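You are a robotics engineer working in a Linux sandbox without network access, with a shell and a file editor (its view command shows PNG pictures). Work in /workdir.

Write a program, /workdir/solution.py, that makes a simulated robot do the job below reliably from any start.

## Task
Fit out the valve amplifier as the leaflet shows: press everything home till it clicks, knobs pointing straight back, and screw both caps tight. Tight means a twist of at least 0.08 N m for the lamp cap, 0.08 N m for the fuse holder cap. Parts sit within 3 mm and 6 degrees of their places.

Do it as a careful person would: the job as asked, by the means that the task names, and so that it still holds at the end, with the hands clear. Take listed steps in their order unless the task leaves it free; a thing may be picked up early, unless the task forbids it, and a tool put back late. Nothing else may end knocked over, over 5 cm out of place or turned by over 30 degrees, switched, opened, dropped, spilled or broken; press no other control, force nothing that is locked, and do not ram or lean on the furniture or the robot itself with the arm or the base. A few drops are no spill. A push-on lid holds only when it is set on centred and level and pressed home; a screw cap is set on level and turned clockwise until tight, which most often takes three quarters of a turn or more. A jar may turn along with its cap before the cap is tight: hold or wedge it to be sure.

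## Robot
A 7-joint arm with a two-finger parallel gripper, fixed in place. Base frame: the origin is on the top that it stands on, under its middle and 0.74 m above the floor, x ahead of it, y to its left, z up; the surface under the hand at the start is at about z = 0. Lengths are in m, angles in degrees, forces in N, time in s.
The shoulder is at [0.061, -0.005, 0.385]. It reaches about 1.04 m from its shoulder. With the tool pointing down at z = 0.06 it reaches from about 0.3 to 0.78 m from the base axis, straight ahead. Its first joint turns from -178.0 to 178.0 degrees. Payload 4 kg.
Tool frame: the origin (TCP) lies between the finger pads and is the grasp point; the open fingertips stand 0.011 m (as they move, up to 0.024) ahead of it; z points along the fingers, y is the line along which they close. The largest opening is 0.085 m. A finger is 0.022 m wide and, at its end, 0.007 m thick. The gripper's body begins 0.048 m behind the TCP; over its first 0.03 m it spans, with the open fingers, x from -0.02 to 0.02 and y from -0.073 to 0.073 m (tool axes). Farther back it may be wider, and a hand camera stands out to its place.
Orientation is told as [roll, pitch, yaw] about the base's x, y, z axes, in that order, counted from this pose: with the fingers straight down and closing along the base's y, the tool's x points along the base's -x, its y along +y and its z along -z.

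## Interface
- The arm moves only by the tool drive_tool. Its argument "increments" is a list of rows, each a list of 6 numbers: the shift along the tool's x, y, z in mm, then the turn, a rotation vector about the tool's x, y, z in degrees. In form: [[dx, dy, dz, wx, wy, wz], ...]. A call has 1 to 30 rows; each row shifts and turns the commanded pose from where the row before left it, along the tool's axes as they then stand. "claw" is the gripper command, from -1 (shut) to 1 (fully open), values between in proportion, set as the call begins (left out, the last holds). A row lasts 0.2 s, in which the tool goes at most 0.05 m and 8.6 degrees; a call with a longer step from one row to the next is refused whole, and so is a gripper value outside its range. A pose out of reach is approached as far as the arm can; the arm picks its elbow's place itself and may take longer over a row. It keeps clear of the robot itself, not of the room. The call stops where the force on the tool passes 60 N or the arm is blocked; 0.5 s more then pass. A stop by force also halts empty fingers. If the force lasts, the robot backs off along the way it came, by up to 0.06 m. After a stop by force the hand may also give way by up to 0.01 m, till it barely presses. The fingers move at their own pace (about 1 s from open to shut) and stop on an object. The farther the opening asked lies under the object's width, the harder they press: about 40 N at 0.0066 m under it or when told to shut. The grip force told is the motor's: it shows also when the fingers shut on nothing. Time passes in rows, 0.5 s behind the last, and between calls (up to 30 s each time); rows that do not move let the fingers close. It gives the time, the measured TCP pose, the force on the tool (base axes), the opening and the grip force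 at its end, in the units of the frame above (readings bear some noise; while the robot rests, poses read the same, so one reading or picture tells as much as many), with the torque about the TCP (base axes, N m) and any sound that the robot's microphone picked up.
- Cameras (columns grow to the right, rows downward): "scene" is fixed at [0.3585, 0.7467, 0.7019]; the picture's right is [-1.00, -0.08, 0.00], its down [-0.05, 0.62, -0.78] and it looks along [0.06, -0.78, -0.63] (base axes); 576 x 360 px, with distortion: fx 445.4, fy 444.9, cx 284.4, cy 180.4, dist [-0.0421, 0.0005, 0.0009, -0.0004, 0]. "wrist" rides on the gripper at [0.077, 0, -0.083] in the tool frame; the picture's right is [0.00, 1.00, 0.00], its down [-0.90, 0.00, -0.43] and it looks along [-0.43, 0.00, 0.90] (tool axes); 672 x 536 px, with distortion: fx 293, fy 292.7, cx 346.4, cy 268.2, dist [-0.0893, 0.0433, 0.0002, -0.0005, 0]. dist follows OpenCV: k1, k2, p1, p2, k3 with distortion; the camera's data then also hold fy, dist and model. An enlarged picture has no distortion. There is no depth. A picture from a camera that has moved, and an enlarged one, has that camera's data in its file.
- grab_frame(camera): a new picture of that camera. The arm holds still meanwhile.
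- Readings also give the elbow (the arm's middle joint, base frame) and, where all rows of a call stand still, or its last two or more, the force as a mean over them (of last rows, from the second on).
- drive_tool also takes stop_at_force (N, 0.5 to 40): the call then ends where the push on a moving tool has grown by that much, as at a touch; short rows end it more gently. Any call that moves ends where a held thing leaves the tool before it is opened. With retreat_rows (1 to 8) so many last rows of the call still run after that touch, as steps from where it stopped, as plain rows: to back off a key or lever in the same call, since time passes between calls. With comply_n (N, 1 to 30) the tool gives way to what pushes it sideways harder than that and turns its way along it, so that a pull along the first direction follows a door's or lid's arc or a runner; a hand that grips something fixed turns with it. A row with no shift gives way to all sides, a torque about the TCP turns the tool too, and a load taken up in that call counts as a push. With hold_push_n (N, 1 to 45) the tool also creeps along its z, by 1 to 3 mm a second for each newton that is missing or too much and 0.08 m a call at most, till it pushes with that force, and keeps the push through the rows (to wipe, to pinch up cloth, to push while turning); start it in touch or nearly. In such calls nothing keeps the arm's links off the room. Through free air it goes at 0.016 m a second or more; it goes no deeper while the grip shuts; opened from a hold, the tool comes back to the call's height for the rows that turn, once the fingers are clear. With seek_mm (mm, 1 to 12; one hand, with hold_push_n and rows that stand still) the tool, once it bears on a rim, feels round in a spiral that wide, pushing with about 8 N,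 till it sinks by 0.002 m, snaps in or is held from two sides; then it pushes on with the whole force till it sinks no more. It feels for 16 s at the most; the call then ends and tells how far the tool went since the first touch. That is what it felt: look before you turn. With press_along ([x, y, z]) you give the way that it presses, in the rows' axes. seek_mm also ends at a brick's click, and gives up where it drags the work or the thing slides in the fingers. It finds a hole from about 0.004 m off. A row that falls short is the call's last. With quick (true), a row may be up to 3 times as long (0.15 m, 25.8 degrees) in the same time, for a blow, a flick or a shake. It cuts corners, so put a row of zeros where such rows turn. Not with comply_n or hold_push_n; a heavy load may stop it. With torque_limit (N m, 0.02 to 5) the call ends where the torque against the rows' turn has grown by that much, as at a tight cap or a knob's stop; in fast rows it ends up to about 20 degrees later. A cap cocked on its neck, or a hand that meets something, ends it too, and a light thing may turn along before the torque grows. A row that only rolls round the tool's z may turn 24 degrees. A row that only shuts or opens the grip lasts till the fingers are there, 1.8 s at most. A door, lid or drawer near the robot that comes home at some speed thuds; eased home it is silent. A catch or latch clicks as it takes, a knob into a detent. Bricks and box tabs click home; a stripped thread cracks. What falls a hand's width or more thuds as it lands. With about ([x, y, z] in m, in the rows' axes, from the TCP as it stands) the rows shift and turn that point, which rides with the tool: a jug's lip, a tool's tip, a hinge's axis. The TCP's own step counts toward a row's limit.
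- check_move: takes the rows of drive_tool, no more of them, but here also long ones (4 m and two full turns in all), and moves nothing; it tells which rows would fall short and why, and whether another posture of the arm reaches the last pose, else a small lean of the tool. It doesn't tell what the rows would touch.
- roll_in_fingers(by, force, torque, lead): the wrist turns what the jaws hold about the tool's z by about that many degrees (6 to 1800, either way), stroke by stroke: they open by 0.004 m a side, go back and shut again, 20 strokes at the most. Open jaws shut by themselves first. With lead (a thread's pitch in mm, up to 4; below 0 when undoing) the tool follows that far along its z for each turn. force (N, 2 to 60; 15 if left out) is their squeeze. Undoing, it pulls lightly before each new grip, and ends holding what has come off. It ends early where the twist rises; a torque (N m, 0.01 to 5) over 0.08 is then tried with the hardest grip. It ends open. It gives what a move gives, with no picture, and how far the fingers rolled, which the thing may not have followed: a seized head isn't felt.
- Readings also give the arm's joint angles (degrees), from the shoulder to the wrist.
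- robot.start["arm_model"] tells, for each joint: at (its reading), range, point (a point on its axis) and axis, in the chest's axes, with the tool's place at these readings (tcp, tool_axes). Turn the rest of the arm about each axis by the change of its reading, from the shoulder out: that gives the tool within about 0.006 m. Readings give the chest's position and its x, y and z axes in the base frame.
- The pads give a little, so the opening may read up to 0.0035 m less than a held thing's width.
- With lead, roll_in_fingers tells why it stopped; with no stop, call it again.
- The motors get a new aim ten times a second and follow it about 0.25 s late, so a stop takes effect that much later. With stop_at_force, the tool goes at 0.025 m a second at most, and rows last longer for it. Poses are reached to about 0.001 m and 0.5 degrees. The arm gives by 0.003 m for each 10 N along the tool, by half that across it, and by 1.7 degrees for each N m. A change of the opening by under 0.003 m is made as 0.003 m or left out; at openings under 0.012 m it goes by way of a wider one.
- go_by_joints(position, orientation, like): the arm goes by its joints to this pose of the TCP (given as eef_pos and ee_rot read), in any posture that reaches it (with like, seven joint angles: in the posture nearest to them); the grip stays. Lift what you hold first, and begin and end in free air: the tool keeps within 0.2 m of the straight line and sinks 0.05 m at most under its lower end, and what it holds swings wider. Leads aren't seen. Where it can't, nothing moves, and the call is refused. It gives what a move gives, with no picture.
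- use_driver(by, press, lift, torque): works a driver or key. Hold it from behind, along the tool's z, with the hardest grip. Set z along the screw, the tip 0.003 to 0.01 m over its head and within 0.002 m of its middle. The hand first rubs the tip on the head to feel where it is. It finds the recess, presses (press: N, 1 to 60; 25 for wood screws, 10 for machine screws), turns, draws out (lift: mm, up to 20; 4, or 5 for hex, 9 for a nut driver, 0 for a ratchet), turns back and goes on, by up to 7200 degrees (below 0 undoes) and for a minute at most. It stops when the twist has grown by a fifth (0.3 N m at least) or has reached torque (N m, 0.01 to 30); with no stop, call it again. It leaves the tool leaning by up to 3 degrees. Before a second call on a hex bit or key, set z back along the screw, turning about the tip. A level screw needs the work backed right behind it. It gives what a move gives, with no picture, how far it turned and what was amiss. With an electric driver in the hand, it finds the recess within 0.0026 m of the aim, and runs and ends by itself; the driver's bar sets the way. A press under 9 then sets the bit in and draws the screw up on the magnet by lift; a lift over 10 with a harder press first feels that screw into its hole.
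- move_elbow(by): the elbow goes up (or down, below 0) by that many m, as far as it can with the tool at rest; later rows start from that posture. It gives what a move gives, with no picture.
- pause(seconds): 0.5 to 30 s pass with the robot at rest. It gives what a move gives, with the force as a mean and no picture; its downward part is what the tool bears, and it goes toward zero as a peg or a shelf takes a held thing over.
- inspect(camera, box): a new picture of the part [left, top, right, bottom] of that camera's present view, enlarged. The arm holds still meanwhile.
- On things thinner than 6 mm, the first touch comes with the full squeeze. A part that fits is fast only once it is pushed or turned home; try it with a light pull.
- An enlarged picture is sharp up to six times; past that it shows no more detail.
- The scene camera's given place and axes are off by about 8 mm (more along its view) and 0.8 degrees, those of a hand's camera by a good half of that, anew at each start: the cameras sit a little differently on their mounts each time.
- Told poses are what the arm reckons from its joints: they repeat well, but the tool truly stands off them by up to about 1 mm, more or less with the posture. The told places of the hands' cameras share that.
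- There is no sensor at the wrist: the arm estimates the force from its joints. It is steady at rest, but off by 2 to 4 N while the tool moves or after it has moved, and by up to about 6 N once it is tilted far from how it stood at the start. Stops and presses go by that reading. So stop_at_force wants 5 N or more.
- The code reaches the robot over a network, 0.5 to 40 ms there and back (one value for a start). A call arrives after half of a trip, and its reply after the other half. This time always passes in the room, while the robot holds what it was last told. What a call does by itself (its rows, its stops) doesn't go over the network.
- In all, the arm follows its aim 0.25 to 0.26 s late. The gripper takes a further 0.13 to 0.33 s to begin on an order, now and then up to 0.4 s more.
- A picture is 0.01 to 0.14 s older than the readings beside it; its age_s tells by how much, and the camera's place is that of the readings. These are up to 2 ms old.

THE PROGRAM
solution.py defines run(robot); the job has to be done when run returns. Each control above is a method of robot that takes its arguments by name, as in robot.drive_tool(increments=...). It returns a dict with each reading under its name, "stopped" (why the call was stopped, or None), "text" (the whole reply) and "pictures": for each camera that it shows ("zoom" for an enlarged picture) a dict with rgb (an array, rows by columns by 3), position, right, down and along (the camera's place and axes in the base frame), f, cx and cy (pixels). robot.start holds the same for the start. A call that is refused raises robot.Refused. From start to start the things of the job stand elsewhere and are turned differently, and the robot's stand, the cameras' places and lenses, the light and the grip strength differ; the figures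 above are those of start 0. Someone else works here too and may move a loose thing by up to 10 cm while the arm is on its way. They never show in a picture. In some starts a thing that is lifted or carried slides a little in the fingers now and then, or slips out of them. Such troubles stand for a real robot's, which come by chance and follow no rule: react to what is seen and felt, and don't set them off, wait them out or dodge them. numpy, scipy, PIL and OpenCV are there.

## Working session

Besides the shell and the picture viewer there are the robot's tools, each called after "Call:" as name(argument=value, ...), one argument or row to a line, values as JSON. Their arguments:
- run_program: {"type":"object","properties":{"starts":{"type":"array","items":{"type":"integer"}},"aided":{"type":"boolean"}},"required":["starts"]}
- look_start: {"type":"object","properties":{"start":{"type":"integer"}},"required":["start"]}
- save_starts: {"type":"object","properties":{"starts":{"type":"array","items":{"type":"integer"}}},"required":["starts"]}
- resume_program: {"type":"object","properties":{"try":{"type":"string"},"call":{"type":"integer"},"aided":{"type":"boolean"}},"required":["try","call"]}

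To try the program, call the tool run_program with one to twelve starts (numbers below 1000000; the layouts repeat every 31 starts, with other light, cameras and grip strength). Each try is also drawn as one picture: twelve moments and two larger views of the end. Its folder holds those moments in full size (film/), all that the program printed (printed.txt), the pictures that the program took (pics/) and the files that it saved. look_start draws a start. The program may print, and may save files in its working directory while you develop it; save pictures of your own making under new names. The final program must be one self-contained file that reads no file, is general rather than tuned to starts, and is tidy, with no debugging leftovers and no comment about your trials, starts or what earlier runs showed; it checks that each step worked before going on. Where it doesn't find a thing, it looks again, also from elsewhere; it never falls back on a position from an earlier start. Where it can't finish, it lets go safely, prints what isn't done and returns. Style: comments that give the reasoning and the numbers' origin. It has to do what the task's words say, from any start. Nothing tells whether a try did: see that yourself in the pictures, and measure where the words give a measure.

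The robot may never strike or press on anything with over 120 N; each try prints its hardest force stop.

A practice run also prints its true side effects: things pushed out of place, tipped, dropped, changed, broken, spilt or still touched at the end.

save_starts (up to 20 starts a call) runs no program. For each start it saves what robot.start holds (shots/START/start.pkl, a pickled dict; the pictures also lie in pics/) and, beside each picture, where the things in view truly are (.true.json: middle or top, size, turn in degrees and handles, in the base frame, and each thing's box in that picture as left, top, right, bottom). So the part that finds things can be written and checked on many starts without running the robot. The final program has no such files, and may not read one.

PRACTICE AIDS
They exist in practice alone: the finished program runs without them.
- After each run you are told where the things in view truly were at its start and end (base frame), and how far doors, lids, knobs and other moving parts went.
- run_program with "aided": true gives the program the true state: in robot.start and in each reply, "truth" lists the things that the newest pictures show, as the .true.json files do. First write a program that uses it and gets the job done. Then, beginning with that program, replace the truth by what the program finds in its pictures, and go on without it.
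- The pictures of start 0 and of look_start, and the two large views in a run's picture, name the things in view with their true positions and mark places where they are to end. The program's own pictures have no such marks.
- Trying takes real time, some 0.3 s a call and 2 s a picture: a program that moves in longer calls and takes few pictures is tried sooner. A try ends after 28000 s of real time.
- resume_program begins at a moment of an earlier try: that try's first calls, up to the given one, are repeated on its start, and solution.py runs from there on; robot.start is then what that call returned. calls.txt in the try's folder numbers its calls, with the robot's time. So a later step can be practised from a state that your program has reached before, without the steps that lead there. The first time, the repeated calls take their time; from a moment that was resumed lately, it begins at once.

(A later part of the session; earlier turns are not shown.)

```bash
cd /workdir; cat src/57_finding.py src/60_motion.py
```

```text
# --------------------------------------------------------------------------------------
# Finding parts
# --------------------------------------------------------------------------------------

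UPSIDE_DOWN = about(Y, 180.0)


def end_for_end(kind, pose):
    return pose @ Pose([0, 0, kind.length * MM], UPSIDE_DOWN)


def part_edges(kind, others):
    """The `edges` function of fit_edges for a part. What known things hide is worked out once.
    A picture in which the cloth hides most of the part is of no use."""
    in_view = {}

    def edges(picture, pose):
        if picture not in in_view:
            points, tangents = kind.edges(pose.local(picture.pose.pos))
            shown = in_sight([kind.opaque(pose)] + others, pose.place(points), picture.pose.pos)
            in_view[picture] = points[shown], tangents[shown]
        points, tangents = in_view[picture]
        bare = ~picture.veiled(pose.place(points))
        bare &= bare.sum() > 0.4 * len(bare)
        return points[bare], tangents[bare]
    return edges


def tint_share(pictures, kind, pose, others):
    """How far the faces that the pictures show have the kind's colours (0 to 1). Shiny faces
    mirror the bench where they are seen at a slant, so those count for little."""
    points, normals, bands = (column[::5] for column in kind.skin)
    points, normals, bands = pose.place(points), normals @ pose.rot.T, bands[:, 0]
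    found, total = np.zeros((2, len(kind.bands)))
    for picture in pictures:
        px, facing = picture.project(points), dot(normals, unit(picture.pose.pos - points))
        use = np.flatnonzero((facing > 0.2) & (bands >= 0) & picture.shows(px) & ~picture.veiled(points))
        if len(use):
            use = use[in_sight([kind.shape(pose)] + others, points[use], picture.pose.pos)]
            tints = sample(picture.tints, px[use]) / 255
            for band, (tint, _, _) in enumerate(kind.bands):
                weight = facing[use] ** 3 * (bands[use] == band)
                found[band] += weight @ tints[:, tint]
                total[band] += weight.sum()
    weight = np.sqrt(total)
    return float(np.sqrt(found / np.maximum(total, 1e-9)) @ weight / max(weight.sum(), 1e-9)) ** 2


@dataclass
class Sighting:
    part: Part
    edges: float  # the share of its edges that the pictures show
    tints: float  # the share of its faces that have the right colour

    @property
    def score(self):
        return self.edges * self.tints

    @property
    def certainty(self):
        """Edges count for more than colours, since a shield may mirror its colour away."""
        return self.edges * max(self.tints, 0) ** 0.25

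    @property
    def sure(self):
        """Whether a part is where it was expected. Fits to empty sockets reach about 0.35."""
        return self.certainty > 0.42


def fit_part(pictures, kind, pose, others, shift=2.0, rise=0.3, lean=0.5, swing=5.0):
    """Fits a part to pictures, from a pose whose place is known to about `shift` and `rise` (mm)
    and whose slope and yaw are known to about `lean` and `swing`."""
    part = Part(kind, pose)
    across = unit(np.cross(UP, pose.axis)) if part.lying else X
    axes = np.array([across * lean, UP * swing if part.lying else Y * lean])

    def moved(x):
        return pose.turned(turn(x[3:] @ axes), part.middle).shifted(x[:3] * MM)

    x, support = fit_edges(pictures, lambda x, picture: (moved(x), picture.pose), part_edges(kind, others),
                           [shift, shift, rise, 1, 1], (3 * shift, 1, 0.6, 0.6), search=True)
    return Sighting(Part(kind, moved(x)), support, tint_share(pictures, kind, moved(x), others))


def fit_either_way(pictures, kind, pose, bench, others, thorough=False):
    """Fits a part from a rough pose, with either end as its top. If thorough, one that lies is also
    tried slid along its axis, where a fit is most easily caught, and propped up on something (mm)."""
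    fits, starts = [], [(0, 0), (-4, 0), (4, 0), (0, 5), (0, 11)]
    for (slide, lift), way in itertools.product(starts if thorough and Part(kind, pose).lying else starts[:1],
                                                (pose, end_for_end(kind, pose))):
        way = way.shifted((slide * pose.axis + lift * UP) * MM)
        rough = fit_part(pictures, kind, way, [],
                         shift=2.5, rise=1 + lift / 5, lean=3 + lift / 2, swing=8).part
        if rough.lying:
            way = rough.pose if lift else bench.lay_down(kind, rough.middle, bearing(rough.pose.axis))
            fits.append(fit_part(pictures, kind, way, others, shift=1, rise=0.7, lean=3, swing=3))
            fits[-1].edges -= 0.03 * bool(lift)  # the plainer account wins a tie
        else:
            fits.append(fit_part(pictures, kind, way, others))
    return max(fits, key=lambda fit: fit.score)


def hole_shown(pictures, kind, pose, others):
    """Above 0 if the end that should have the hole looks so, below 0 if it is plain and dark."""
    radius, height = kind.hole
    rim, tangents = ring(0, 0, height, radius, kind.spacing / 2)
    face = pose.place(ring(0, 0, height, (radius + kind.radius) / 2, kind.spacing / 2)[0])
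    outward, evidence = pose.axis * (1 if height else -1), 0.0
    for picture in pictures:
        facing, px = unit(picture.pose.pos - face.mean(0)) @ outward, picture.project(face)
        shown = in_sight(others, face, picture.pose.pos) & picture.shows(px)
        if facing > 0.2 and shown.mean() > 0.4:
            dark = picture.calibration.darkness(sample(picture.rgb, px[shown])).mean()
            support = fit_edges([picture], lambda x, picture: (pose.shifted(x * MM), picture.pose),
                                lambda *_: (rim, tangents), [1, 1, 1], (3, 0.6, 0.6), search=True)[1]
            evidence += facing * shown.mean() * (0.3 - dark * (1 - support))
    return evidence


def fit_held(picture, load, grip_height, others):
    """Fits a part to a picture of it in the hand. Between the pads it can only slide, mostly
    along its axis, and swivel about the line along which they close. Its radius shows to about
    0.12 mm, which leaves the camera's distance that much in doubt."""
    pose = picture.tool @ load.pose
    closing, pivot = picture.tool.rot[:, 1], pose.place([0, 0, grip_height])
    axes = np.array([pose.axis, np.cross(closing, pose.axis), closing])
    doubt = (Part(load.kind, pose).middle - picture.pose.pos) * 0.12 / load.kind.radius

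    def state(x, picture):
        return (pose.turned(turn(x[3] * closing), pivot).shifted(x[:3] @ axes * MM),
                picture.pose.shifted(x[4] * doubt))

    x, support = fit_edges([picture], state, part_edges(load.kind, others), [3, 1, 0.25, 3, 1],
                           (8, 0.8, 0.5, 0.4), search=True)
    pose = state(x, picture)[0]
    return Sighting(Part(load.kind, pose), support, tint_share([picture], load.kind, pose, others))


def along_pointer(picture, pose):
    """A knob's pose turned so that x lies along its white line; None if none is seen.
    The line runs up the side and across the top. On the top it shows its own direction, whatever
    the error in the knob's place. But the top may be lost in glare when the line faces the camera."""
    light, eye = picture.tone().mean(-1), unit(pose.local(picture.pose.pos))

    def contrast(lines, across):
        """How much lighter it is just inside both long sides of lines 1.6 mm wide than outside."""
        points = lines[:, None] + np.array([-1.05, -0.55, 0.55, 1.05])[:, None, None] * across[:, None, None]
        seen = sample(light, picture.project(pose.place(points * MM)))
        return np.sqrt(np.maximum(seen[:, [1, 2]] - seen[:, [0, 3]], 0)).mean(-1).prod(-1)

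    def on_top(angles, asides):
        across = heading(angles + 90)
        starts = asides[:, None] * across + UP * (KNOB.length + 0.3)
        outward = np.arange(2.5, 8.3, 0.25)[:, None] * heading(angles)[:, None]
        return contrast(starts[:, None] + outward, across)

    angles, upward = bearing(eye) + np.arange(-25, 25, 0.2), np.outer(np.arange(5, 16, 0.5), UP)
    scores = contrast(10.5 * heading(angles)[:, None] + upward, heading(angles + 90))
    # Highlights on the flutes score up to 2.1, the line 2.6 or more.
    if scores.max() < 2.3 or abs(angles[scores.argmax()] - bearing(eye)) > 15 or eye[2] > 0.85:
        angles, asides = grid(np.arange(0, 360, 3), np.arange(-1.2, 1.3, 0.15))
        rough = angles[on_top(angles, asides).argmax()]
        angles, asides = grid(rough + np.arange(-12, 12.1, 0.3), np.arange(-1.6, 1.61, 0.04))
        scores = on_top(angles, asides)
        if scores.max() < 0.35 or eye[2] < 0.3:
            return None
    return pose @ Pose(rot=about(UP, angles[scores > 0.9 * scores.max()].mean()))


def sharpest(pictures, point):
    """The pictures that show a point, the most detailed first."""
    return sorted((p for p in pictures if p.shows(p.project(point))), key=lambda p: p.pixel_size(point))


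class TintMap:
    """The tints over a plan of the bench, as the mean of all pictures in which nothing known is
    in the way. A thing shows sharply only in the layer at its own height."""
    STEP = 6 * MM

    def __init__(self, pictures, plan, bench):
        self.pictures, self.plan, self.bench = pictures, plan, bench
        self.ground = bench.ground(np.dstack([plan.xy, 0 * plan.xy[..., 0]]))
        # A fixture's body hides only what is lower. All else that is known is left out altogether.
        bodies = bench.slabs()[1:]
        known = [solid.corners() for solid in bench.things() if isinstance(solid, Rod)]
        known += [leaflet_solid(bench.leaflet, 2).corners()] if bench.leaflet else []
        self.covers = []  # for each pixel, the height below which it shows nothing of use
        for picture in pictures:
            cover = np.full(picture.open.shape, -1, np.float32)
            for box in sorted(bodies, key=lambda box: box.top):
                cover[picture.covered([box.corners()], 0) > 0] = box.top
            cover[picture.covered(known + [ROBOT_STAND[0].corners()], MM) > 0] = 1
            self.covers.append(cover)
        self.layer = functools.cache(self.layer)

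    def layer(self, level):
        """Tints (0 to 1) this many steps above the ground, and how many pictures show each cell."""
        points = np.dstack([self.plan.xy, self.ground + level * self.STEP])
        total, views = 0, 0
        for picture, cover in zip(self.pictures, self.covers):
            px = picture.project(points)
            seen = picture.shows(px) & (sample(cover, px) < points[..., 2] + MM)
            total, views = total + sample(picture.tints, px) * (seen / 255)[..., None], views + seen
        return (total / np.maximum(views, min(1.5, len(self.pictures)))[..., None]).astype(np.float32), views

    def foreign(self, level, breadth):
        """Cells of the bare bench where all pictures show something unknown, at least so broad.
        Deep shade on wood looks like rust."""
        tints, views = self.layer(level)
        cells = ((tints[..., WOOD] + tints[..., RUST] < 0.2) & (views > 1)
                 & (self.ground < self.bench.level + MM))
        disc = cv2.getStructuringElement(cv2.MORPH_ELLIPSE, (int(breadth / self.plan.cell) | 1,) * 2)
        return cv2.morphologyEx(cells.astype(np.uint8), cv2.MORPH_OPEN, disc)

    def bare(self):
        """The squares in which nothing but the bench top is seen."""
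        wood = (self.layer(0)[0][..., WOOD] > 0.6) & (self.ground < self.bench.level + MM)
        squares, hits = np.unique(np.round(self.plan.xy[wood] / SQUARE), axis=0, return_counts=True)
        return set(map(tuple, squares[hits > 0.85 * (SQUARE / self.plan.cell) ** 2]))

    def mean_at(self, points, weights, tint):
        """For each cell, the weighted mean of a tint at these offsets from it."""
        half = int(np.abs(points[:, :2]).max() / self.plan.cell) + 1
        column, row = np.round(points[:, :2] / self.plan.cell).astype(int).T + half
        levels, mean = np.round(points[:, 2] / self.STEP).astype(int), 0
        for level in np.unique(levels):
            kernel = np.zeros((2 * half + 1,) * 2, np.float32)
            np.add.at(kernel, (row, column), weights * (levels == level) / weights.sum())
            mean = mean + cv2.filter2D(self.layer(level)[0][..., tint], -1, kernel,
                                       borderType=cv2.BORDER_CONSTANT)
        return mean

    def match(self, kind, pose):
        """For each cell, how much it looks like the part in this pose: the right tints on the
        faces that look up, and no grey in a ring around them."""
        points, facing, bands = pose.place(kind.skin[0]), kind.skin[1] @ pose.rot[2], kind.skin[2][:, 0]
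        uppermost = points[:, 2] > Part(kind, pose).middle[2]
        shares = [self.mean_at(points[use], facing[use] ** 2, tint)
                  for band, (tint, _, _) in enumerate(kind.bands)
                  if (use := (bands == band) & (facing > 0.5) & uppermost).any()]
        if not shares:
            return np.zeros_like(self.ground)
        rim = np.abs(facing) < 0.3
        around = (points + 4 * MM * kind.skin[1] @ pose.rot.T)[rim & uppermost | rim & Part(kind, pose).lying]
        grey_around = self.mean_at(around, np.ones(len(around)), GREY)
        return np.prod(np.abs(shares), 0) ** (1 / len(shares)) - 0.7 * grey_around

    def candidates(self, kind, most):
        """Rough poses at the likeliest places for a part: lying, upright or upside down."""
        lying = [Pose([0, 0, kind.radius * MM], about(UP, yaw) @ about(Y, 90.0))
                 @ Pose([0, 0, -kind.length / 2 * MM]) for yaw in np.arange(0, 360, 12.0)]
        found, cluttered = [], cv2.dilate(self.foreign(1, 0.04), np.ones((7, 7)))
        for poses, count in ((lying, most), ([Pose(), end_for_end(kind, Pose())], most // 2)):
            scores = np.array([self.match(kind, pose) for pose in poses])
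            best = scores.max(0) * (1 - 0.4 * cluttered)  # plugs in the cable case look like valves
            low = self.ground < self.bench.level + 0.06  # nothing gets onto a transformer
            cells = self.plan.peaks(low * scores.max(0) - 0.12, kind.radius * MM, 4 * count)
            for cell in sorted(cells, key=lambda cell: -best[cell])[:count]:
                pose = poses[scores[:, cell[0], cell[1]].argmax()]
                found.append((pose.shifted([*self.plan.xy[cell], self.ground[cell]]), best[cell]))
        return found

    def sightings(self, kind, most=5):
        """The candidates for a part after fitting them either way round, best first."""
        others, found = self.bench.things(), []
        for pose, match in self.candidates(kind, most):
            pictures = sharpest(self.pictures, Part(kind, pose).middle)[:6]
            found.append(fit_either_way(pictures, kind, pose, self.bench, others))
            found[-1].tints *= match
        return sorted(found, key=lambda s: -s.score)


class Clutter:
    """A solid for whatever else lies about: the space that looks foreign from all sides, in three
    layers. That covers the cable case. The cloth is a heap besides, which the hand can throw over:
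    in stereo it rises from 40 mm at its hem to 130 mm, at about 45 degrees."""
    LAYERS = ((1, 12 * MM), (3, 26 * MM), (5, 45 * MM))  # TintMap level, and top
    HEM, PEAK = 58 * MM, 140 * MM  # the heap's height 12 mm inside the hem, and its greatest
    BEYOND = np.array([0, 0, 0, 0.2])  # how far each layer, and the heap, may go on past the plan

    def __init__(self, tint_map):
        self.plan, self.level, layers = tint_map.plan, tint_map.bench.level, []
        for level, _ in self.LAYERS:
            layers.append(tint_map.foreign(level, 9 * MM) * (layers[-1] if layers else 1))
        patches = cv2.connectedComponents(layers[-1])[1]
        cloth = np.bincount(patches.ravel(), tint_map.layer(3)[0][..., CLOTH].ravel() - 0.4) > 0
        heap = np.zeros_like(layers[-1])
        if cloth[1:].any():  # folds hide parts of it, hence the hull; the layers tell its hem better
            cv2.fillConvexPoly(heap, cv2.convexHull(cv2.findNonZero(layers[-1] * cloth[patches])), 1)
            heap = cv2.erode(cv2.dilate(heap, np.ones((9, 9))), np.ones((21, 21)))
        layers.append(heap)
        aside = [cv2.distanceTransform(1 - cells, cv2.DIST_L2, 5)
                 - cv2.distanceTransform(cells, cv2.DIST_L2, 5) for cells in layers]
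        self.aside = np.minimum(np.dstack(aside) * np.float32(self.plan.cell), 0.3)

    def distance(self, points):
        index = self.plan.index(points)
        inside = np.clip(index, 0, self.plan.count - 1)
        beyond = norm(index - inside)[..., None] * self.plan.cell - self.BEYOND
        asides = np.maximum(sample(self.aside, inside), np.where(beyond > 0, beyond, -1))
        *layers, hem = np.moveaxis(asides, -1, 0)
        height = points[..., 2] - self.level
        heap = np.maximum(outside(hem, height - self.PEAK), (hem + height - self.HEM) / np.sqrt(2))
        return functools.reduce(np.minimum, [outside(aside, height - top)
                                             for aside, (_, top) in zip(layers, self.LAYERS)], heap)


# --------------------------------------------------------------------------------------
# Getting about, and looking
# --------------------------------------------------------------------------------------

TRAVEL_GAP = 14 * MM  # fast rows cut corners by some millimetres
# Heights (mm) that are kept above whatever is known: carried parts go low, since they may slip,
# but over a shield on the tray; looks stay over the valves in the rack, known yet or not.
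CARRY_FLOOR, LOOK_FLOOR = 62, 100
HIGH_UP = 0.36  # of the TCP: the whole hand is then above the leaflet


def stacked(poses):
    return Pose(np.concatenate([p.pos.reshape(-1, 3) for p in poses]),
                np.concatenate([p.rot.reshape(-1, 3, 3) for p in poses]))


def straight_way(start, goal, step=0.01):
    rows = max(norm(goal.pos - start.pos) / step, norm(rotvec_of(start.rot.T @ goal.rot)) / 7, 1)
    return start.toward(goal, np.linspace(0, 1, int(np.ceil(rows)) + 1)[1:])


def joint_way(q_start, q_goal):
    """Tool poses, a row apart, that all joints turning evenly would give."""
    fine = tool_pose(np.linspace(q_start, q_goal, 61))
    turned = norm(rotvec_of(np.swapaxes(fine.rot[:-1], 1, 2) @ fine.rot[1:]))
    rows = 60 * max(norm(np.diff(fine.pos, axis=0)).max() / 0.042, turned.max() / 7.5)
    return tool_pose(np.linspace(q_start, q_goal, int(rows) + 2)[1:])


class Mover:
    """Moves the hand, and what it holds, through free air."""

    def __init__(self, arm, bench):
        self.arm, self.bench = arm, bench
        self.load = None  # the part in the hand; its pose is in the tool's frame

    def balls(self):
        hand = hand_balls(round(self.arm.width, 3))
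        if self.load is None:
            return hand
        load = self.load.kind.balls.copy()
        load[..., :3] = self.load.pose.place(load[..., :3])
        return np.concatenate([hand, load])

    def gaps(self, poses, floor=0):
        solids = self.bench.solids() + self.bench.clutter + [self.bench.all_below(floor)]
        return clearance(solids, poses, self.balls(), 2 * TRAVEL_GAP)

    def travel(self, goal, q_goal=None, floor=CARRY_FLOOR):
        """Goes to a pose, in the nearest posture or else in the handiest. An arm that has wound
        itself into a joint's stop is set afresh, high above everything, and tries again from there."""
        arm = self.arm
        for q in (posture(goal, arm.joints)[0] if q_goal is None else q_goal, posture(goal)[0]):
            if self.cross_over(goal, q, floor):
                return
        self.rise(HIGH_UP)
        side = bearing(arm.tool.pos + goal.pos - 2 * SHOULDER)
        high = Pose([*(SHOULDER + 0.4 * heading(side))[:2], HIGH_UP], about(UP, side + 180) @ POINTING_DOWN)
        if not self.cross_over(high, posture(high)[0], floor) and arm.tool.pos[2] > HIGH_UP - 0.1:
            arm.set_posture(high, posture(high)[0])
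        if not self.cross_over(goal, posture(goal)[0], floor):
            raise Trouble("the arm did not arrive")

    def find_way(self, goal, q_goal, floor):
        """The lowest way that is clear, as the pose to go up to, the poses across, and the pose and
        posture to come down from; or None. Either end rises only as far as it can."""
        arm = self.arm
        first, last = (arm.tool, arm.joints), (goal, q_goal)
        widest, way = TRAVEL_GAP / 4, None
        for height in np.arange(min(arm.tool.pos[2], goal.pos[2]), 0.55, 0.03):
            first = self.perch(arm.tool, arm.joints, height) or first
            last = self.perch(goal, q_goal, height) or last
            across = joint_way(first[1], last[1])
            if (gap := self.gaps(across, floor).min()) > widest + MM:
                widest, way = gap, (first[0], across, *last)
            if widest > TRAVEL_GAP - MM:
                break
        return way

    def cross_over(self, goal, q_goal, floor):
        """Goes up, across and down. Tells whether it arrived."""
        arm = self.arm
        if not (np.isfinite(posture(goal)[1]) and (way := self.find_way(goal, q_goal, floor))):
            return False
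        lifted, across, above, q_above = way
        self.drive([*straight_way(arm.tool, lifted, 0.03), *across[:-1], above])
        # Under rows the elbow and the wrist drift; go_by_joints puts them back.
        if np.abs(arm.joints - q_above).max() > 20 or not arm.is_at(above):
            sink = TRAVEL_GAP - self.gaps(joint_way(arm.joints, q_above)).min()
            if sink > 0 and (higher := self.perch(goal, q_goal, above.pos[2] + sink + 0.02)):
                self.rise(arm.tool.pos[2] + sink + 0.02)
                above, q_above = higher
            arm.set_posture(above, q_above)
        if arm.is_at(above) and not (norm(above.pos - goal.pos) < 1e-6 and arm.is_at(goal)):
            self.drive(list(straight_way(arm.tool, goal, 0.03)))
        return arm.is_at(goal)

    def perch(self, pose, q, height):
        """A pose over this one and at least this high, with a clear, straight way between the two,
        and its posture; or None. The wrist must not come too near the shoulder, so a leaning tool
        is righted, or drawn outward, as far as need be."""
        rise, righting = max(height - pose.pos[2], 0), rotvec_of(least_turn(pose.axis, -UP))
        outward = unit((pose.pos - WRIST_TO_TCP * pose.axis - SHOULDER) * [1, 1, 0])
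        for out, share in itertools.product((0, 0.4, 0.8), (0, 0.3, 0.6, 1)):
            over = Pose(pose.pos + rise * UP + out * min(rise, 0.2) * outward,
                        turn(share * righting) @ pose.rot)
            way = straight_way(pose, over, 0.03)
            q_way, costs = posture(way, q)
            if np.isfinite(costs).all() and np.abs(np.diff([q, *q_way], axis=0)).max() < 60:
                gaps = self.gaps(stacked([pose, way]))
                if gaps.min() > min(gaps[0], TRAVEL_GAP) - 2 * MM:
                    return over, q_way[-1]
        return None

    def drive(self, poses):
        if "force" in (self.arm.follow(poses) or ""):
            raise Trouble("the hand met something on its way", self.arm.tool.pos)

    def rise(self, height=0.16):
        """Goes up till the TCP is at least this high."""
        arm = self.arm
        if arm.tool.pos[2] < height:
            over = self.perch(arm.tool, arm.joints, height)
            arm.glide(over[0] if over else arm.tool.shifted(UP * (height - arm.tool.pos[2])), 0.02)

    def look(self, point, distance, directions, spins=range(0, 360, 15), dips=(-24, -14, -4)):
        """Brings the camera to the handiest of the given directions from a point, aimed at it.
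        `spins` turn the camera about its line of sight. `dips` put the point that many degrees
        below the picture's middle; the fingers begin at +12."""
        directions = unit(np.reshape(directions, (-1, 3)))
        which, spin, dip = grid(range(len(directions)), spins, dips)
        away = directions[which.astype(int)]
        camera = Pose(point + distance * away, frame_along(away) @ about(UP, spin)
                      @ POINTING_DOWN @ about(UP, 90.0) @ about(X, dip))
        tools = camera @ self.arm.calibration.mount.inverse()
        q, cost = posture(tools, self.arm.joints)
        cost = cost + np.where(self.gaps(tools, LOOK_FLOOR) < TRAVEL_GAP + 2 * MM, np.inf, 0)
        best = cost.argmin()
        if not np.isfinite(cost[best]):
            raise Trouble("no place to look from")
        self.travel(tools[best], q[best], LOOK_FLOOR)
        self.arm.call("pause", seconds=0.5)  # a picture is older than its readings


def slanted(slant, bearings):
    """Unit vectors that lean from the upright toward these bearings."""
    slant = np.radians(slant)
    return np.sin(slant) * heading(np.asarray(bearings, float)) + np.cos(slant) * UP
```

```bash
cd /workdir; cat src/65_grips.py
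```

```text
# --------------------------------------------------------------------------------------
# Choosing how to hold a part
# --------------------------------------------------------------------------------------

SPINS = np.arange(0, 360, 15.0)  # of the hand about a part's axis
PAD_HALF, PAD_DEPTH = 11, 28     # mm of a finger's pad that are used
LEAST_MARGIN = 2 * MM            # between a part and each open finger
LEAST_GAP = 0.8 * MM             # between the hand and anything else
AWKWARD = 20.0                   # the cost of a move that is worth avoiding; an easy one costs 1 to 5


@dataclass
class Grips:
    """Ways to hold a kind of part: the tool's pose in the part's frame before any spin about its
    axis, the width held, and a cost that is 0 for a perfectly firm and sure grip."""
    pose: Pose
    width: np.ndarray
    cost: np.ndarray

    def __getitem__(self, index):
        return Grips(self.pose[index], self.width[index], self.cost[index])

    def tools(self, pose):
        """Tool poses (grip, spin) on a part at this pose."""
        return (pose @ Pose(rot=about(UP, SPINS)))[None] @ self.pose[:, None]

    @property
    def tilt(self):
        return angle_between(self.pose.axis, -UP)


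@functools.cache
def side_grips(kind):
    """Grips across the part's width. The hand tilts about the line along which the fingers close:
    at 0 it comes over the part's top, at 90 from the side."""
    step = np.clip(kind.radius / 3.5, 1.2, 4)
    tilts = np.r_[0, np.outer((1, -1), [8, 15, 22, 30, 37, 45, 52, 60, 68, *range(75, 180, 15)]).ravel()]
    tilt, out, up = grid(tilts, step * np.arange(-6, 7),
                         np.arange(0, kind.length + 8, max(step, kind.length / 16)))
    rot, tip = POINTING_DOWN @ about(Y, tilt), np.stack([out, 0 * out, up], -1)
    # How far each point of the part's axis lies inside the pad's outline.
    heights = np.arange(0.25, kind.length, 0.5)
    across, _, ahead = np.moveaxis((np.outer(heights, UP) - tip[:, None]) @ rot, -1, 0)
    inset = np.minimum(PAD_HALF - np.abs(across), -ahead)
    radii = kind.firm_radius_at(heights)
    half = np.sqrt(np.maximum(radii ** 2 - np.minimum(inset + 0.7, 0) ** 2, 0)).max(1)
    touching = (inset > 0.8) & (-ahead < PAD_DEPTH) & (radii > half[:, None] - 0.45)
    contact, deepest = 0.5 * touching.sum(1), np.where(touching, inset, 0).max(1)
    off_middle = np.abs((touching @ heights) / np.maximum(touching.sum(1), 1) / kind.length - 0.55)
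    cost = (2.5 * np.maximum(0, 1 - contact / min(1.3 * kind.radius + 3, 16)) ** 2
            + 2 * np.maximum(0, 1 - deepest / min(kind.radius, 7)) ** 2 + 1.5 * off_middle)
    width = np.round(2 * half) * MM
    grips = Grips(Pose(tip * MM, rot) @ Pose(-np.outer(tip_reach(width), UP)), width, cost)
    grips = grips[(contact >= 2.5) & (half > kind.radius - 2.3)]  # never by the pins
    # The part's far end must not meet the knuckles.
    return grips[hand_gaps(kind.solids(Pose()), grips.pose, grips.width + 5 * MM, MM) > 0]


@functools.cache
def end_grips(kind):
    """Grips from end to end, for a part that lies too close to other things to be taken by its sides.
    The fingers may stand off its middle and skewed to it, as long as both ends stay on the pads."""
    aside, skew, flip, spin, depth = grid((0, -2, 2, -4, 4, -6, 6), (0, -7, 7, -13, 13), (0, 180),
                                          (0, SPINS[1] / 2), (0.35, 0.6))
    off = np.abs(aside) + kind.length / 2 * np.abs(np.sin(np.radians(skew)))
    width = np.full(len(aside), kind.length * MM)
    pose = (Pose([0, 0, kind.length / 2 * MM], about(UP, spin) @ about(X, 90.0) @ about(UP, skew + flip))
            @ Pose(np.stack([aside * MM, 0 * aside, depth * kind.radius * MM - tip_reach(width)], -1)))
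    cost = 30 / kind.radius - 1 + off / 6 - depth  # a slim part's round end slips off its pad
    return Grips(pose, width, cost)[(off < PAD_HALF - 2) & (width < FULLY_OPEN - 3 * MM)]


def saddles(part):
    """Tool poses at which the tips of the half-open fingers rest astride a lying part, and their
    opening. Leaning sideways by more than a little would roll the part out from under them."""
    kind = part.kind
    width = round(1.2 * kind.radius) * MM
    share, pitch, roll, flip = grid((0.35, 0.5, 0.65), (0, -15, 15), (0, -7, 7), (0, 180))
    over = (np.sqrt(kind.radius ** 2 - (width / 2 / MM) ** 2)
            + PAD_HALF * np.abs(np.sin(np.radians(pitch)))) * MM
    crest = Pose(part.pose.place(np.outer(share, UP) * kind.length * MM),
                 about(UP, bearing(part.pose.axis) + flip) @ about(X, roll))
    tips = crest @ Pose(np.outer(over, UP), POINTING_DOWN @ about(Y, pitch))
    return tips @ Pose(-UP * tip_reach(width)), width


def hand_gaps(solids, tools, widths, enough, hopeless=0.0):
    gaps = np.zeros(len(tools))
    for width in np.unique(widths.round(3)):
        use = widths.round(3) == width
        gaps[use] = clearance(solids, tools[use], hand_balls(min(width, FULLY_OPEN)), enough, hopeless)
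    return gaps


def tilt_cost(tilt):
    """A hand that comes from above presses best and leaves the part straightest."""
    return (tilt / 40) ** 2


def askew(tools):
    """How far from level the line is along which the fingers close."""
    return np.abs(angle_between(tools.rot[..., 1], UP) - 90)


@dataclass
class Goal:
    """Where to let go of a part."""
    pose: Pose
    cost: float = 0.0
    seat: Seat = None  # the hole or shaft that it goes into or onto, if any

    @property
    def keyed(self):
        """Whether the part's turn about its own axis matters."""
        return self.seat is not None and self.seat.kind is KNOB


@dataclass
class Transfer:
    part: Part
    grip: Pose  # the tool in the part's frame
    width: float
    goals: list
    cost: float
    drag: np.ndarray = None  # the shift, if the part is dragged instead of lifted


class Planner:
    def __init__(self, bench):
        self.bench = bench
        self.failed = []  # tool poses at which a grasp went wrong
        self.detours = 0  # moves made for the present seat that did not end there

    def rate(self, tools, widths, *without, margin=LEAST_MARGIN):
        """The cost of having the hand at these poses (any array shape), open and shut."""
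        bench, shape = self.bench, tools.pos.shape[:-1]
        tools, widths = stacked([tools]), np.broadcast_to(widths, shape).ravel()
        cost = np.where(tools.axis[:, 2] < -0.3, 0.0, np.inf)  # at most 72 degrees from upright
        solids = bench.solids(*without)
        slabs = [s for s in solids if isinstance(s, Box) and s.top < tools.pos[:, 2].min() - 5 * MM]
        others = [s for s in solids if s not in slabs]

        def add(costs):
            use = np.flatnonzero(np.isfinite(cost))
            if len(use):
                cost[use] += costs(tools[use], widths[use])

        def nearness(solids, opened, ample, weight, least=LEAST_GAP):
            def costs(tools, widths):
                gaps = hand_gaps(solids, tools, widths + opened, ample, least)
                return np.where(gaps < least, np.inf, weight * np.minimum(1 - gaps / ample, 3) ** 2)
            return costs

        add(nearness(slabs, 0, 3 * MM, 1))
        add(nearness(others, 2 * margin, 7 * MM, 3))
        for over in (0, 0.045):  # the hand comes from above
            add(lambda tools, _: posture(tools.shifted(UP * over))[1] / 2)
        add(nearness(others, 0, 2 * MM, 0))
        # Clutter is known only roughly, and rather too large, so some overlap merely costs.
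        add(nearness(bench.clutter, 2 * margin, 6 * MM, 1, least=-18 * MM))
        for pose in self.failed:
            alike = (norm(tools.pos - pose.pos) < 12 * MM) & (dot(tools.rot, pose.rot).sum(-1) > 2.85)
            cost += 3 * alike
        return cost.reshape(shape)

    def placings(self, grips, goal, *without):
        """Tool poses (grip, spin) that bring a part to a goal, and their costs."""
        tools = grips.tools(goal.pose)
        return tools, (self.rate(tools, grips.width[:, None], *without) + goal.cost
                       + tilt_cost(angle_between(tools.axis, -UP)) + (askew(tools) / 10) ** 2)

    def transfer(self, part, goals, grips, limit, ignoring=None):
        """The cheapest way to take a part to one of the goals, or None if all cost over the limit."""
        if not goals or not self.liftable(part, ignoring):
            return None
        floor = grips.cost + min(goal.cost for goal in goals)
        if all(Part(part.kind, goal.pose).upright for goal in goals):
            floor = floor + tilt_cost(grips.tilt)
        best, order, size = None, np.argsort(floor), 400 if part.lying else 60
        for first in range(0, len(order), size):
            if floor[order[first]] > limit - 0.8:
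                break
            batch, least = grips[order[first:first + size]], floor[order[first:first + size]]
            picks = batch.tools(part.pose)
            pick, sound = np.full(picks.pos.shape[:2], np.inf), askew(picks) < 36
            if sound.any():
                widths = np.broadcast_to(batch.width[:, None], sound.shape)
                pick[sound] = self.rate(picks[sound], widths[sound], part, ignoring)
            overtilt = np.maximum(angle_between(picks.axis, -UP) - 40, 0)
            pick += (askew(picks) / 20) ** 2 + tilt_cost(1.5 * overtilt)
            for goal in goals:
                use = np.flatnonzero(pick.min(1) + least < limit)
                use = use[np.argsort((pick.min(1) + least)[use])[:60]]
                if len(use):
                    place = self.placings(batch[use], goal, part, ignoring)[1]
                    total = (pick[use] + batch.cost[use, None]
                             + (place if goal.keyed else place.min(1, keepdims=True)))
                    grip, spin = np.unravel_index(total.argmin(), total.shape)
                    if total[grip, spin] < limit:
                        limit = total[grip, spin]
                        best = Transfer(part, part.pose.inverse() @ picks[use[grip], spin],
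                                        batch.width[use[grip]], goals, limit)
        return best

    def liftable(self, part, ignoring):
        """Whether no other part lies over this one."""
        others = [solid for other in self.bench.parts if other not in (part, ignoring) and other.lying
                  for solid in other.kind.solids(other.pose)]
        gaps = clearance(others, part.pose.shifted(np.outer(np.arange(0, 30, 4) * MM, UP)), part.kind.balls)
        return gaps.min() > min(gaps[0], 0) - 1.5 * MM

    def placing(self, load, width, goals):
        """The best of the goals for the part in the hand, and the tool's pose there."""
        grip = Grips(load.pose.inverse()[None], np.array([width]), np.zeros(1))
        options = []
        # Fingers that reach deeper than planned touch down first, and the part drops the rest.
        raised = [Goal(goal.pose.shifted(UP * 2.5 * MM), goal.cost + 2) for goal in goals if not goal.seat]
        for goal in goals + raised:
            tools, cost = self.placings(grip, goal)
            spin = 0 if goal.keyed else cost[0].argmin()
            options.append((cost[0, spin], goal, tools[0, spin]))
        cost, goal, tool = min(options, key=lambda option: option[0], default=(np.inf, None, None))
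        if not np.isfinite(cost):
            raise Trouble(f"the {load.kind.name} cannot be put there as it is held")
        return goal, tool

    def seat_goals(self, seat):
        """A part that drops into its hole by itself may be let go once a fifth of it is in."""
        heights = [seat.snug if seat.kind in CAPS else seat.home]
        if seat.kind in SLIM:
            heights += list(np.arange(seat.home + 2, seat.mouth - seat.kind.length / 5, 2))
        return [Goal(self.bench.place(seat, z), 0.1 * (z - heights[0]), seat) for z in heights]

    def standing_goals(self, part):
        """Places to stand a part on. The more slender it is, the better a hole in its store is."""
        kind, bench = part.kind, self.bench
        holes = [seat for seat in STORES if seat.kind is kind and seat.mouth > seat.home
                 and seat.fixture in bench.poses and bench.vacant(seat)]
        return ([goal for seat in holes[:2] for goal in self.seat_goals(seat)[::2]]
                + [Goal(Pose(point), kind.length / kind.radii[0] / 5) for point in self.free_places(part)])

    def upside_down_goals(self, part):
        """Places where a part that stands on its head has more room to be turned over."""
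        return [Goal(Pose(point) @ end_for_end(part.kind, Pose())) for point in self.free_places(part)]

    def lying_goals(self, part):
        """Places to lay a part on, turned so that it is easy to take and stand up afterwards."""
        poses = [self.bench.lay_down(part.kind, point, yaw)
                 for point in self.free_places(part) for yaw in range(0, 360, 30)]
        slanting = Pose(UP * 0.6 * part.kind.length * MM, POINTING_DOWN @ about(Y, [45, -45]))
        grips = Grips(slanting @ Pose([0, 0, -0.033]), np.full(2, 2 * part.kind.radius * MM), np.zeros(2))
        goals = []
        for pose in poses:
            tools = grips.tools(pose)
            cost = self.rate(tools[askew(tools) < 5], grips.width[0], part).min()
            goals.append(Goal(pose, min(cost, 10)))
        return sorted(goals, key=lambda goal: goal.cost)[:5]

    def free_places(self, part, count=3):
        """Open, level places within easy reach, the nearest to the part first."""
        bench = self.bench
        points = np.reshape([(x * SQUARE, y * SQUARE, bench.level) for x, y in bench.bare], (-1, 3))
        room = distance_to(bench.solids(part)[1:] + bench.clutter, points + UP * 6 * MM)
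        reach = norm((points - SHOULDER)[:, :2])
        # Keep a hand's breadth from where no bench was seen: that may be its edge.
        inland = (norm(points[:, None] - points) < 2.2 * SQUARE).sum(1) >= 11
        cost = norm(points - part.middle) + 4 * np.maximum(0, 0.07 - room) + 2 * np.abs(reach - 0.42)
        cost[(room < 0.035) | ~inland] = np.inf
        places = []
        while len(places) < count and np.isfinite(cost).any():
            places.append(points[cost.argmin()])
            cost[norm(points - places[-1]) < 0.05] = np.inf
        return places

    def choose(self, seat):
        """The next move toward filling a seat, or None. A part that has fallen onto the chassis
        comes first, before more is built around it."""
        bench, loose = self.bench, self.bench.loose(seat.kind)
        fallen = [part for part in loose if bench.ground(part.middle) > bench.level + 2 * RACK.top * MM]
        return (self.next_transfer(seat, fallen, 2 * AWKWARD) or self.next_transfer(seat, loose, AWKWARD)
                or self.clearing_transfer(seat.kind) or self.next_transfer(seat, loose, 2 * AWKWARD))

    def next_transfer(self, seat, parts, limit):
        """The cheapest move of one of the parts: straight to the seat, or to a place where it is
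        easier to take. The latter is charged for the further moves that it needs."""
        best, parts = None, sorted(parts, key=lambda part: not part.upright)
        for part in parts:
            if part.upright or seat.kind is not KNOB:  # else its pointer cannot be seen
                best = self.transfer(part, self.seat_goals(seat), side_grips(part.kind), limit) or best
                limit = best.cost if best else limit
        for part in parts:
            if limit > 4 and (detour := self.detour(part, limit)):
                best, limit = detour, detour.cost
        return best

    def detour(self, part, limit, ignoring=None):
        """The cheapest move to a handier place, or None. The charge grows with each such move made,
        the least for standing a part up, so that the part doesn't go round in circles."""
        best, standing, laying = None, 2.5 + (4 if part.upright else 1.5) * self.detours, 4 + 4 * self.detours
        ways = [(self.standing_goals, side_grips, standing), (self.lying_goals, side_grips, laying)]
        if part.lying:
            ways.append((self.lying_goals, end_grips, laying))
        elif not part.upright:
            ways.append((self.upside_down_goals, side_grips, laying + AWKWARD))
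        for goals, grips, charge in ways:
            if limit > charge + 1:
                found = self.transfer(part, goals(part), grips(part.kind), limit - charge, ignoring)
                if found:
                    found.cost += charge
                    best, limit = found, found.cost
        return self.drag(part, limit, ignoring, laying + 5.5) or best

    def drag(self, part, limit, ignoring, charge, ample=20 * MM):
        """The cheapest way to drag a lying part out of a tight place, or None."""
        bench, bottom = self.bench, part.middle[2] - part.kind.radius * MM
        if not part.lying or limit < charge + 1 or not self.liftable(part, ignoring):
            return None
        walls = [solid for solid in bench.solids(part, ignoring) + bench.clutter
                 if not isinstance(solid, Box) or solid.top > bottom + 2 * MM]
        shifts = heading(np.arange(0, 360, 10))[:, None] * np.arange(0, 0.13, 0.005)[:, None]
        room = clearance(walls, part.pose.shifted(shifts.reshape(-1, 3)), part.kind.balls, ample)
        room = room.reshape(shifts.shape[:2])
        # It must not be pressed against anything or go over an edge, and has to gain room.
        level = np.abs(bench.ground(part.middle + shifts) - bottom) < 3 * MM
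        passable = np.minimum.accumulate(level & (room > min(room[0, 0], 0) - MM), 1)
        sideways = norm(np.cross(unit(shifts), part.pose.axis))
        costs = np.where(passable & (room > room[0, 0] + 8 * MM),
                         charge + 10 * norm(shifts) + 4 * (1 - room / ample) ** 2 + 2 * sideways ** 2, np.inf)
        tools, width = saddles(part)
        best = None
        for k in np.argsort(costs, None)[:15]:
            shift = shifts.reshape(-1, 3)[k]
            if costs.flat[k] < limit:
                way = tools[None].shifted(np.linspace(0, 1, 6)[:, None, None] * shift)
                total = (costs.flat[k] + self.rate(way, width, part, ignoring, margin=0).max(0)
                         + tilt_cost(2 * angle_between(tools.axis, -UP)) + askew(tools) / 7)
                if total.min() < limit:
                    limit, grip = total.min(), part.pose.inverse() @ tools[total.argmin()]
                    best = Transfer(part, grip, width, [], limit, shift)
        return best

    def clearing_transfer(self, kind):
        """A move that takes away a neighbour which keeps the hand from a part of this kind."""
        loose = [part for part in self.bench.parts if not part.seat]
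        for part in self.bench.loose(kind):
            for other in sorted(loose, key=lambda other: norm(other.middle - part.middle))[1:4]:
                if norm(other.middle - part.middle) < 0.1 and self.detour(part, AWKWARD - 3, other):
                    if transfer := self.detour(other, AWKWARD):
                        return transfer
        return None

    def stroke(self, part, wanted):
        """The best grip for turning a seated part clockwise by up to `wanted` degrees at a time:
        the tool's pose at the stroke's start, the width held and the stroke's angle."""
        grips = side_grips(part.kind)
        grips = grips[(grips.tilt < 40) & (grips.cost < grips.cost.min() + 0.7)]
        grips = grips[np.argsort(grips.cost + tilt_cost(grips.tilt) / 4)[:250]]
        tools = grips.tools(part.pose)
        cost = self.rate(tools, grips.width[:, None], part) + (grips.cost + tilt_cost(grips.tilt))[:, None]
        q = posture(tools)[0]
        smooth = np.abs(q - np.roll(q, 1, 1)).max(-1) < 45  # no change of posture to the next spin
        worst, options = cost, []
        for steps in range(1, int(wanted / SPINS[1]) + 1):
            worst = np.maximum(worst, np.roll(cost, steps, 1))
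            worst[~np.roll(smooth, steps - 1, 1)] = np.inf
            grip, spin = np.unravel_index(worst.argmin(), worst.shape)
            sweep = steps * SPINS[1]
            options.append((worst[grip, spin] + 4 * wanted / sweep,
                            tools[grip, spin], grips.width[grip], sweep))
        cost, *best = min(options, key=lambda option: option[0])
        if not np.isfinite(cost):
            raise Trouble(f"the hand cannot turn the {part.kind.name}")
        return best
```

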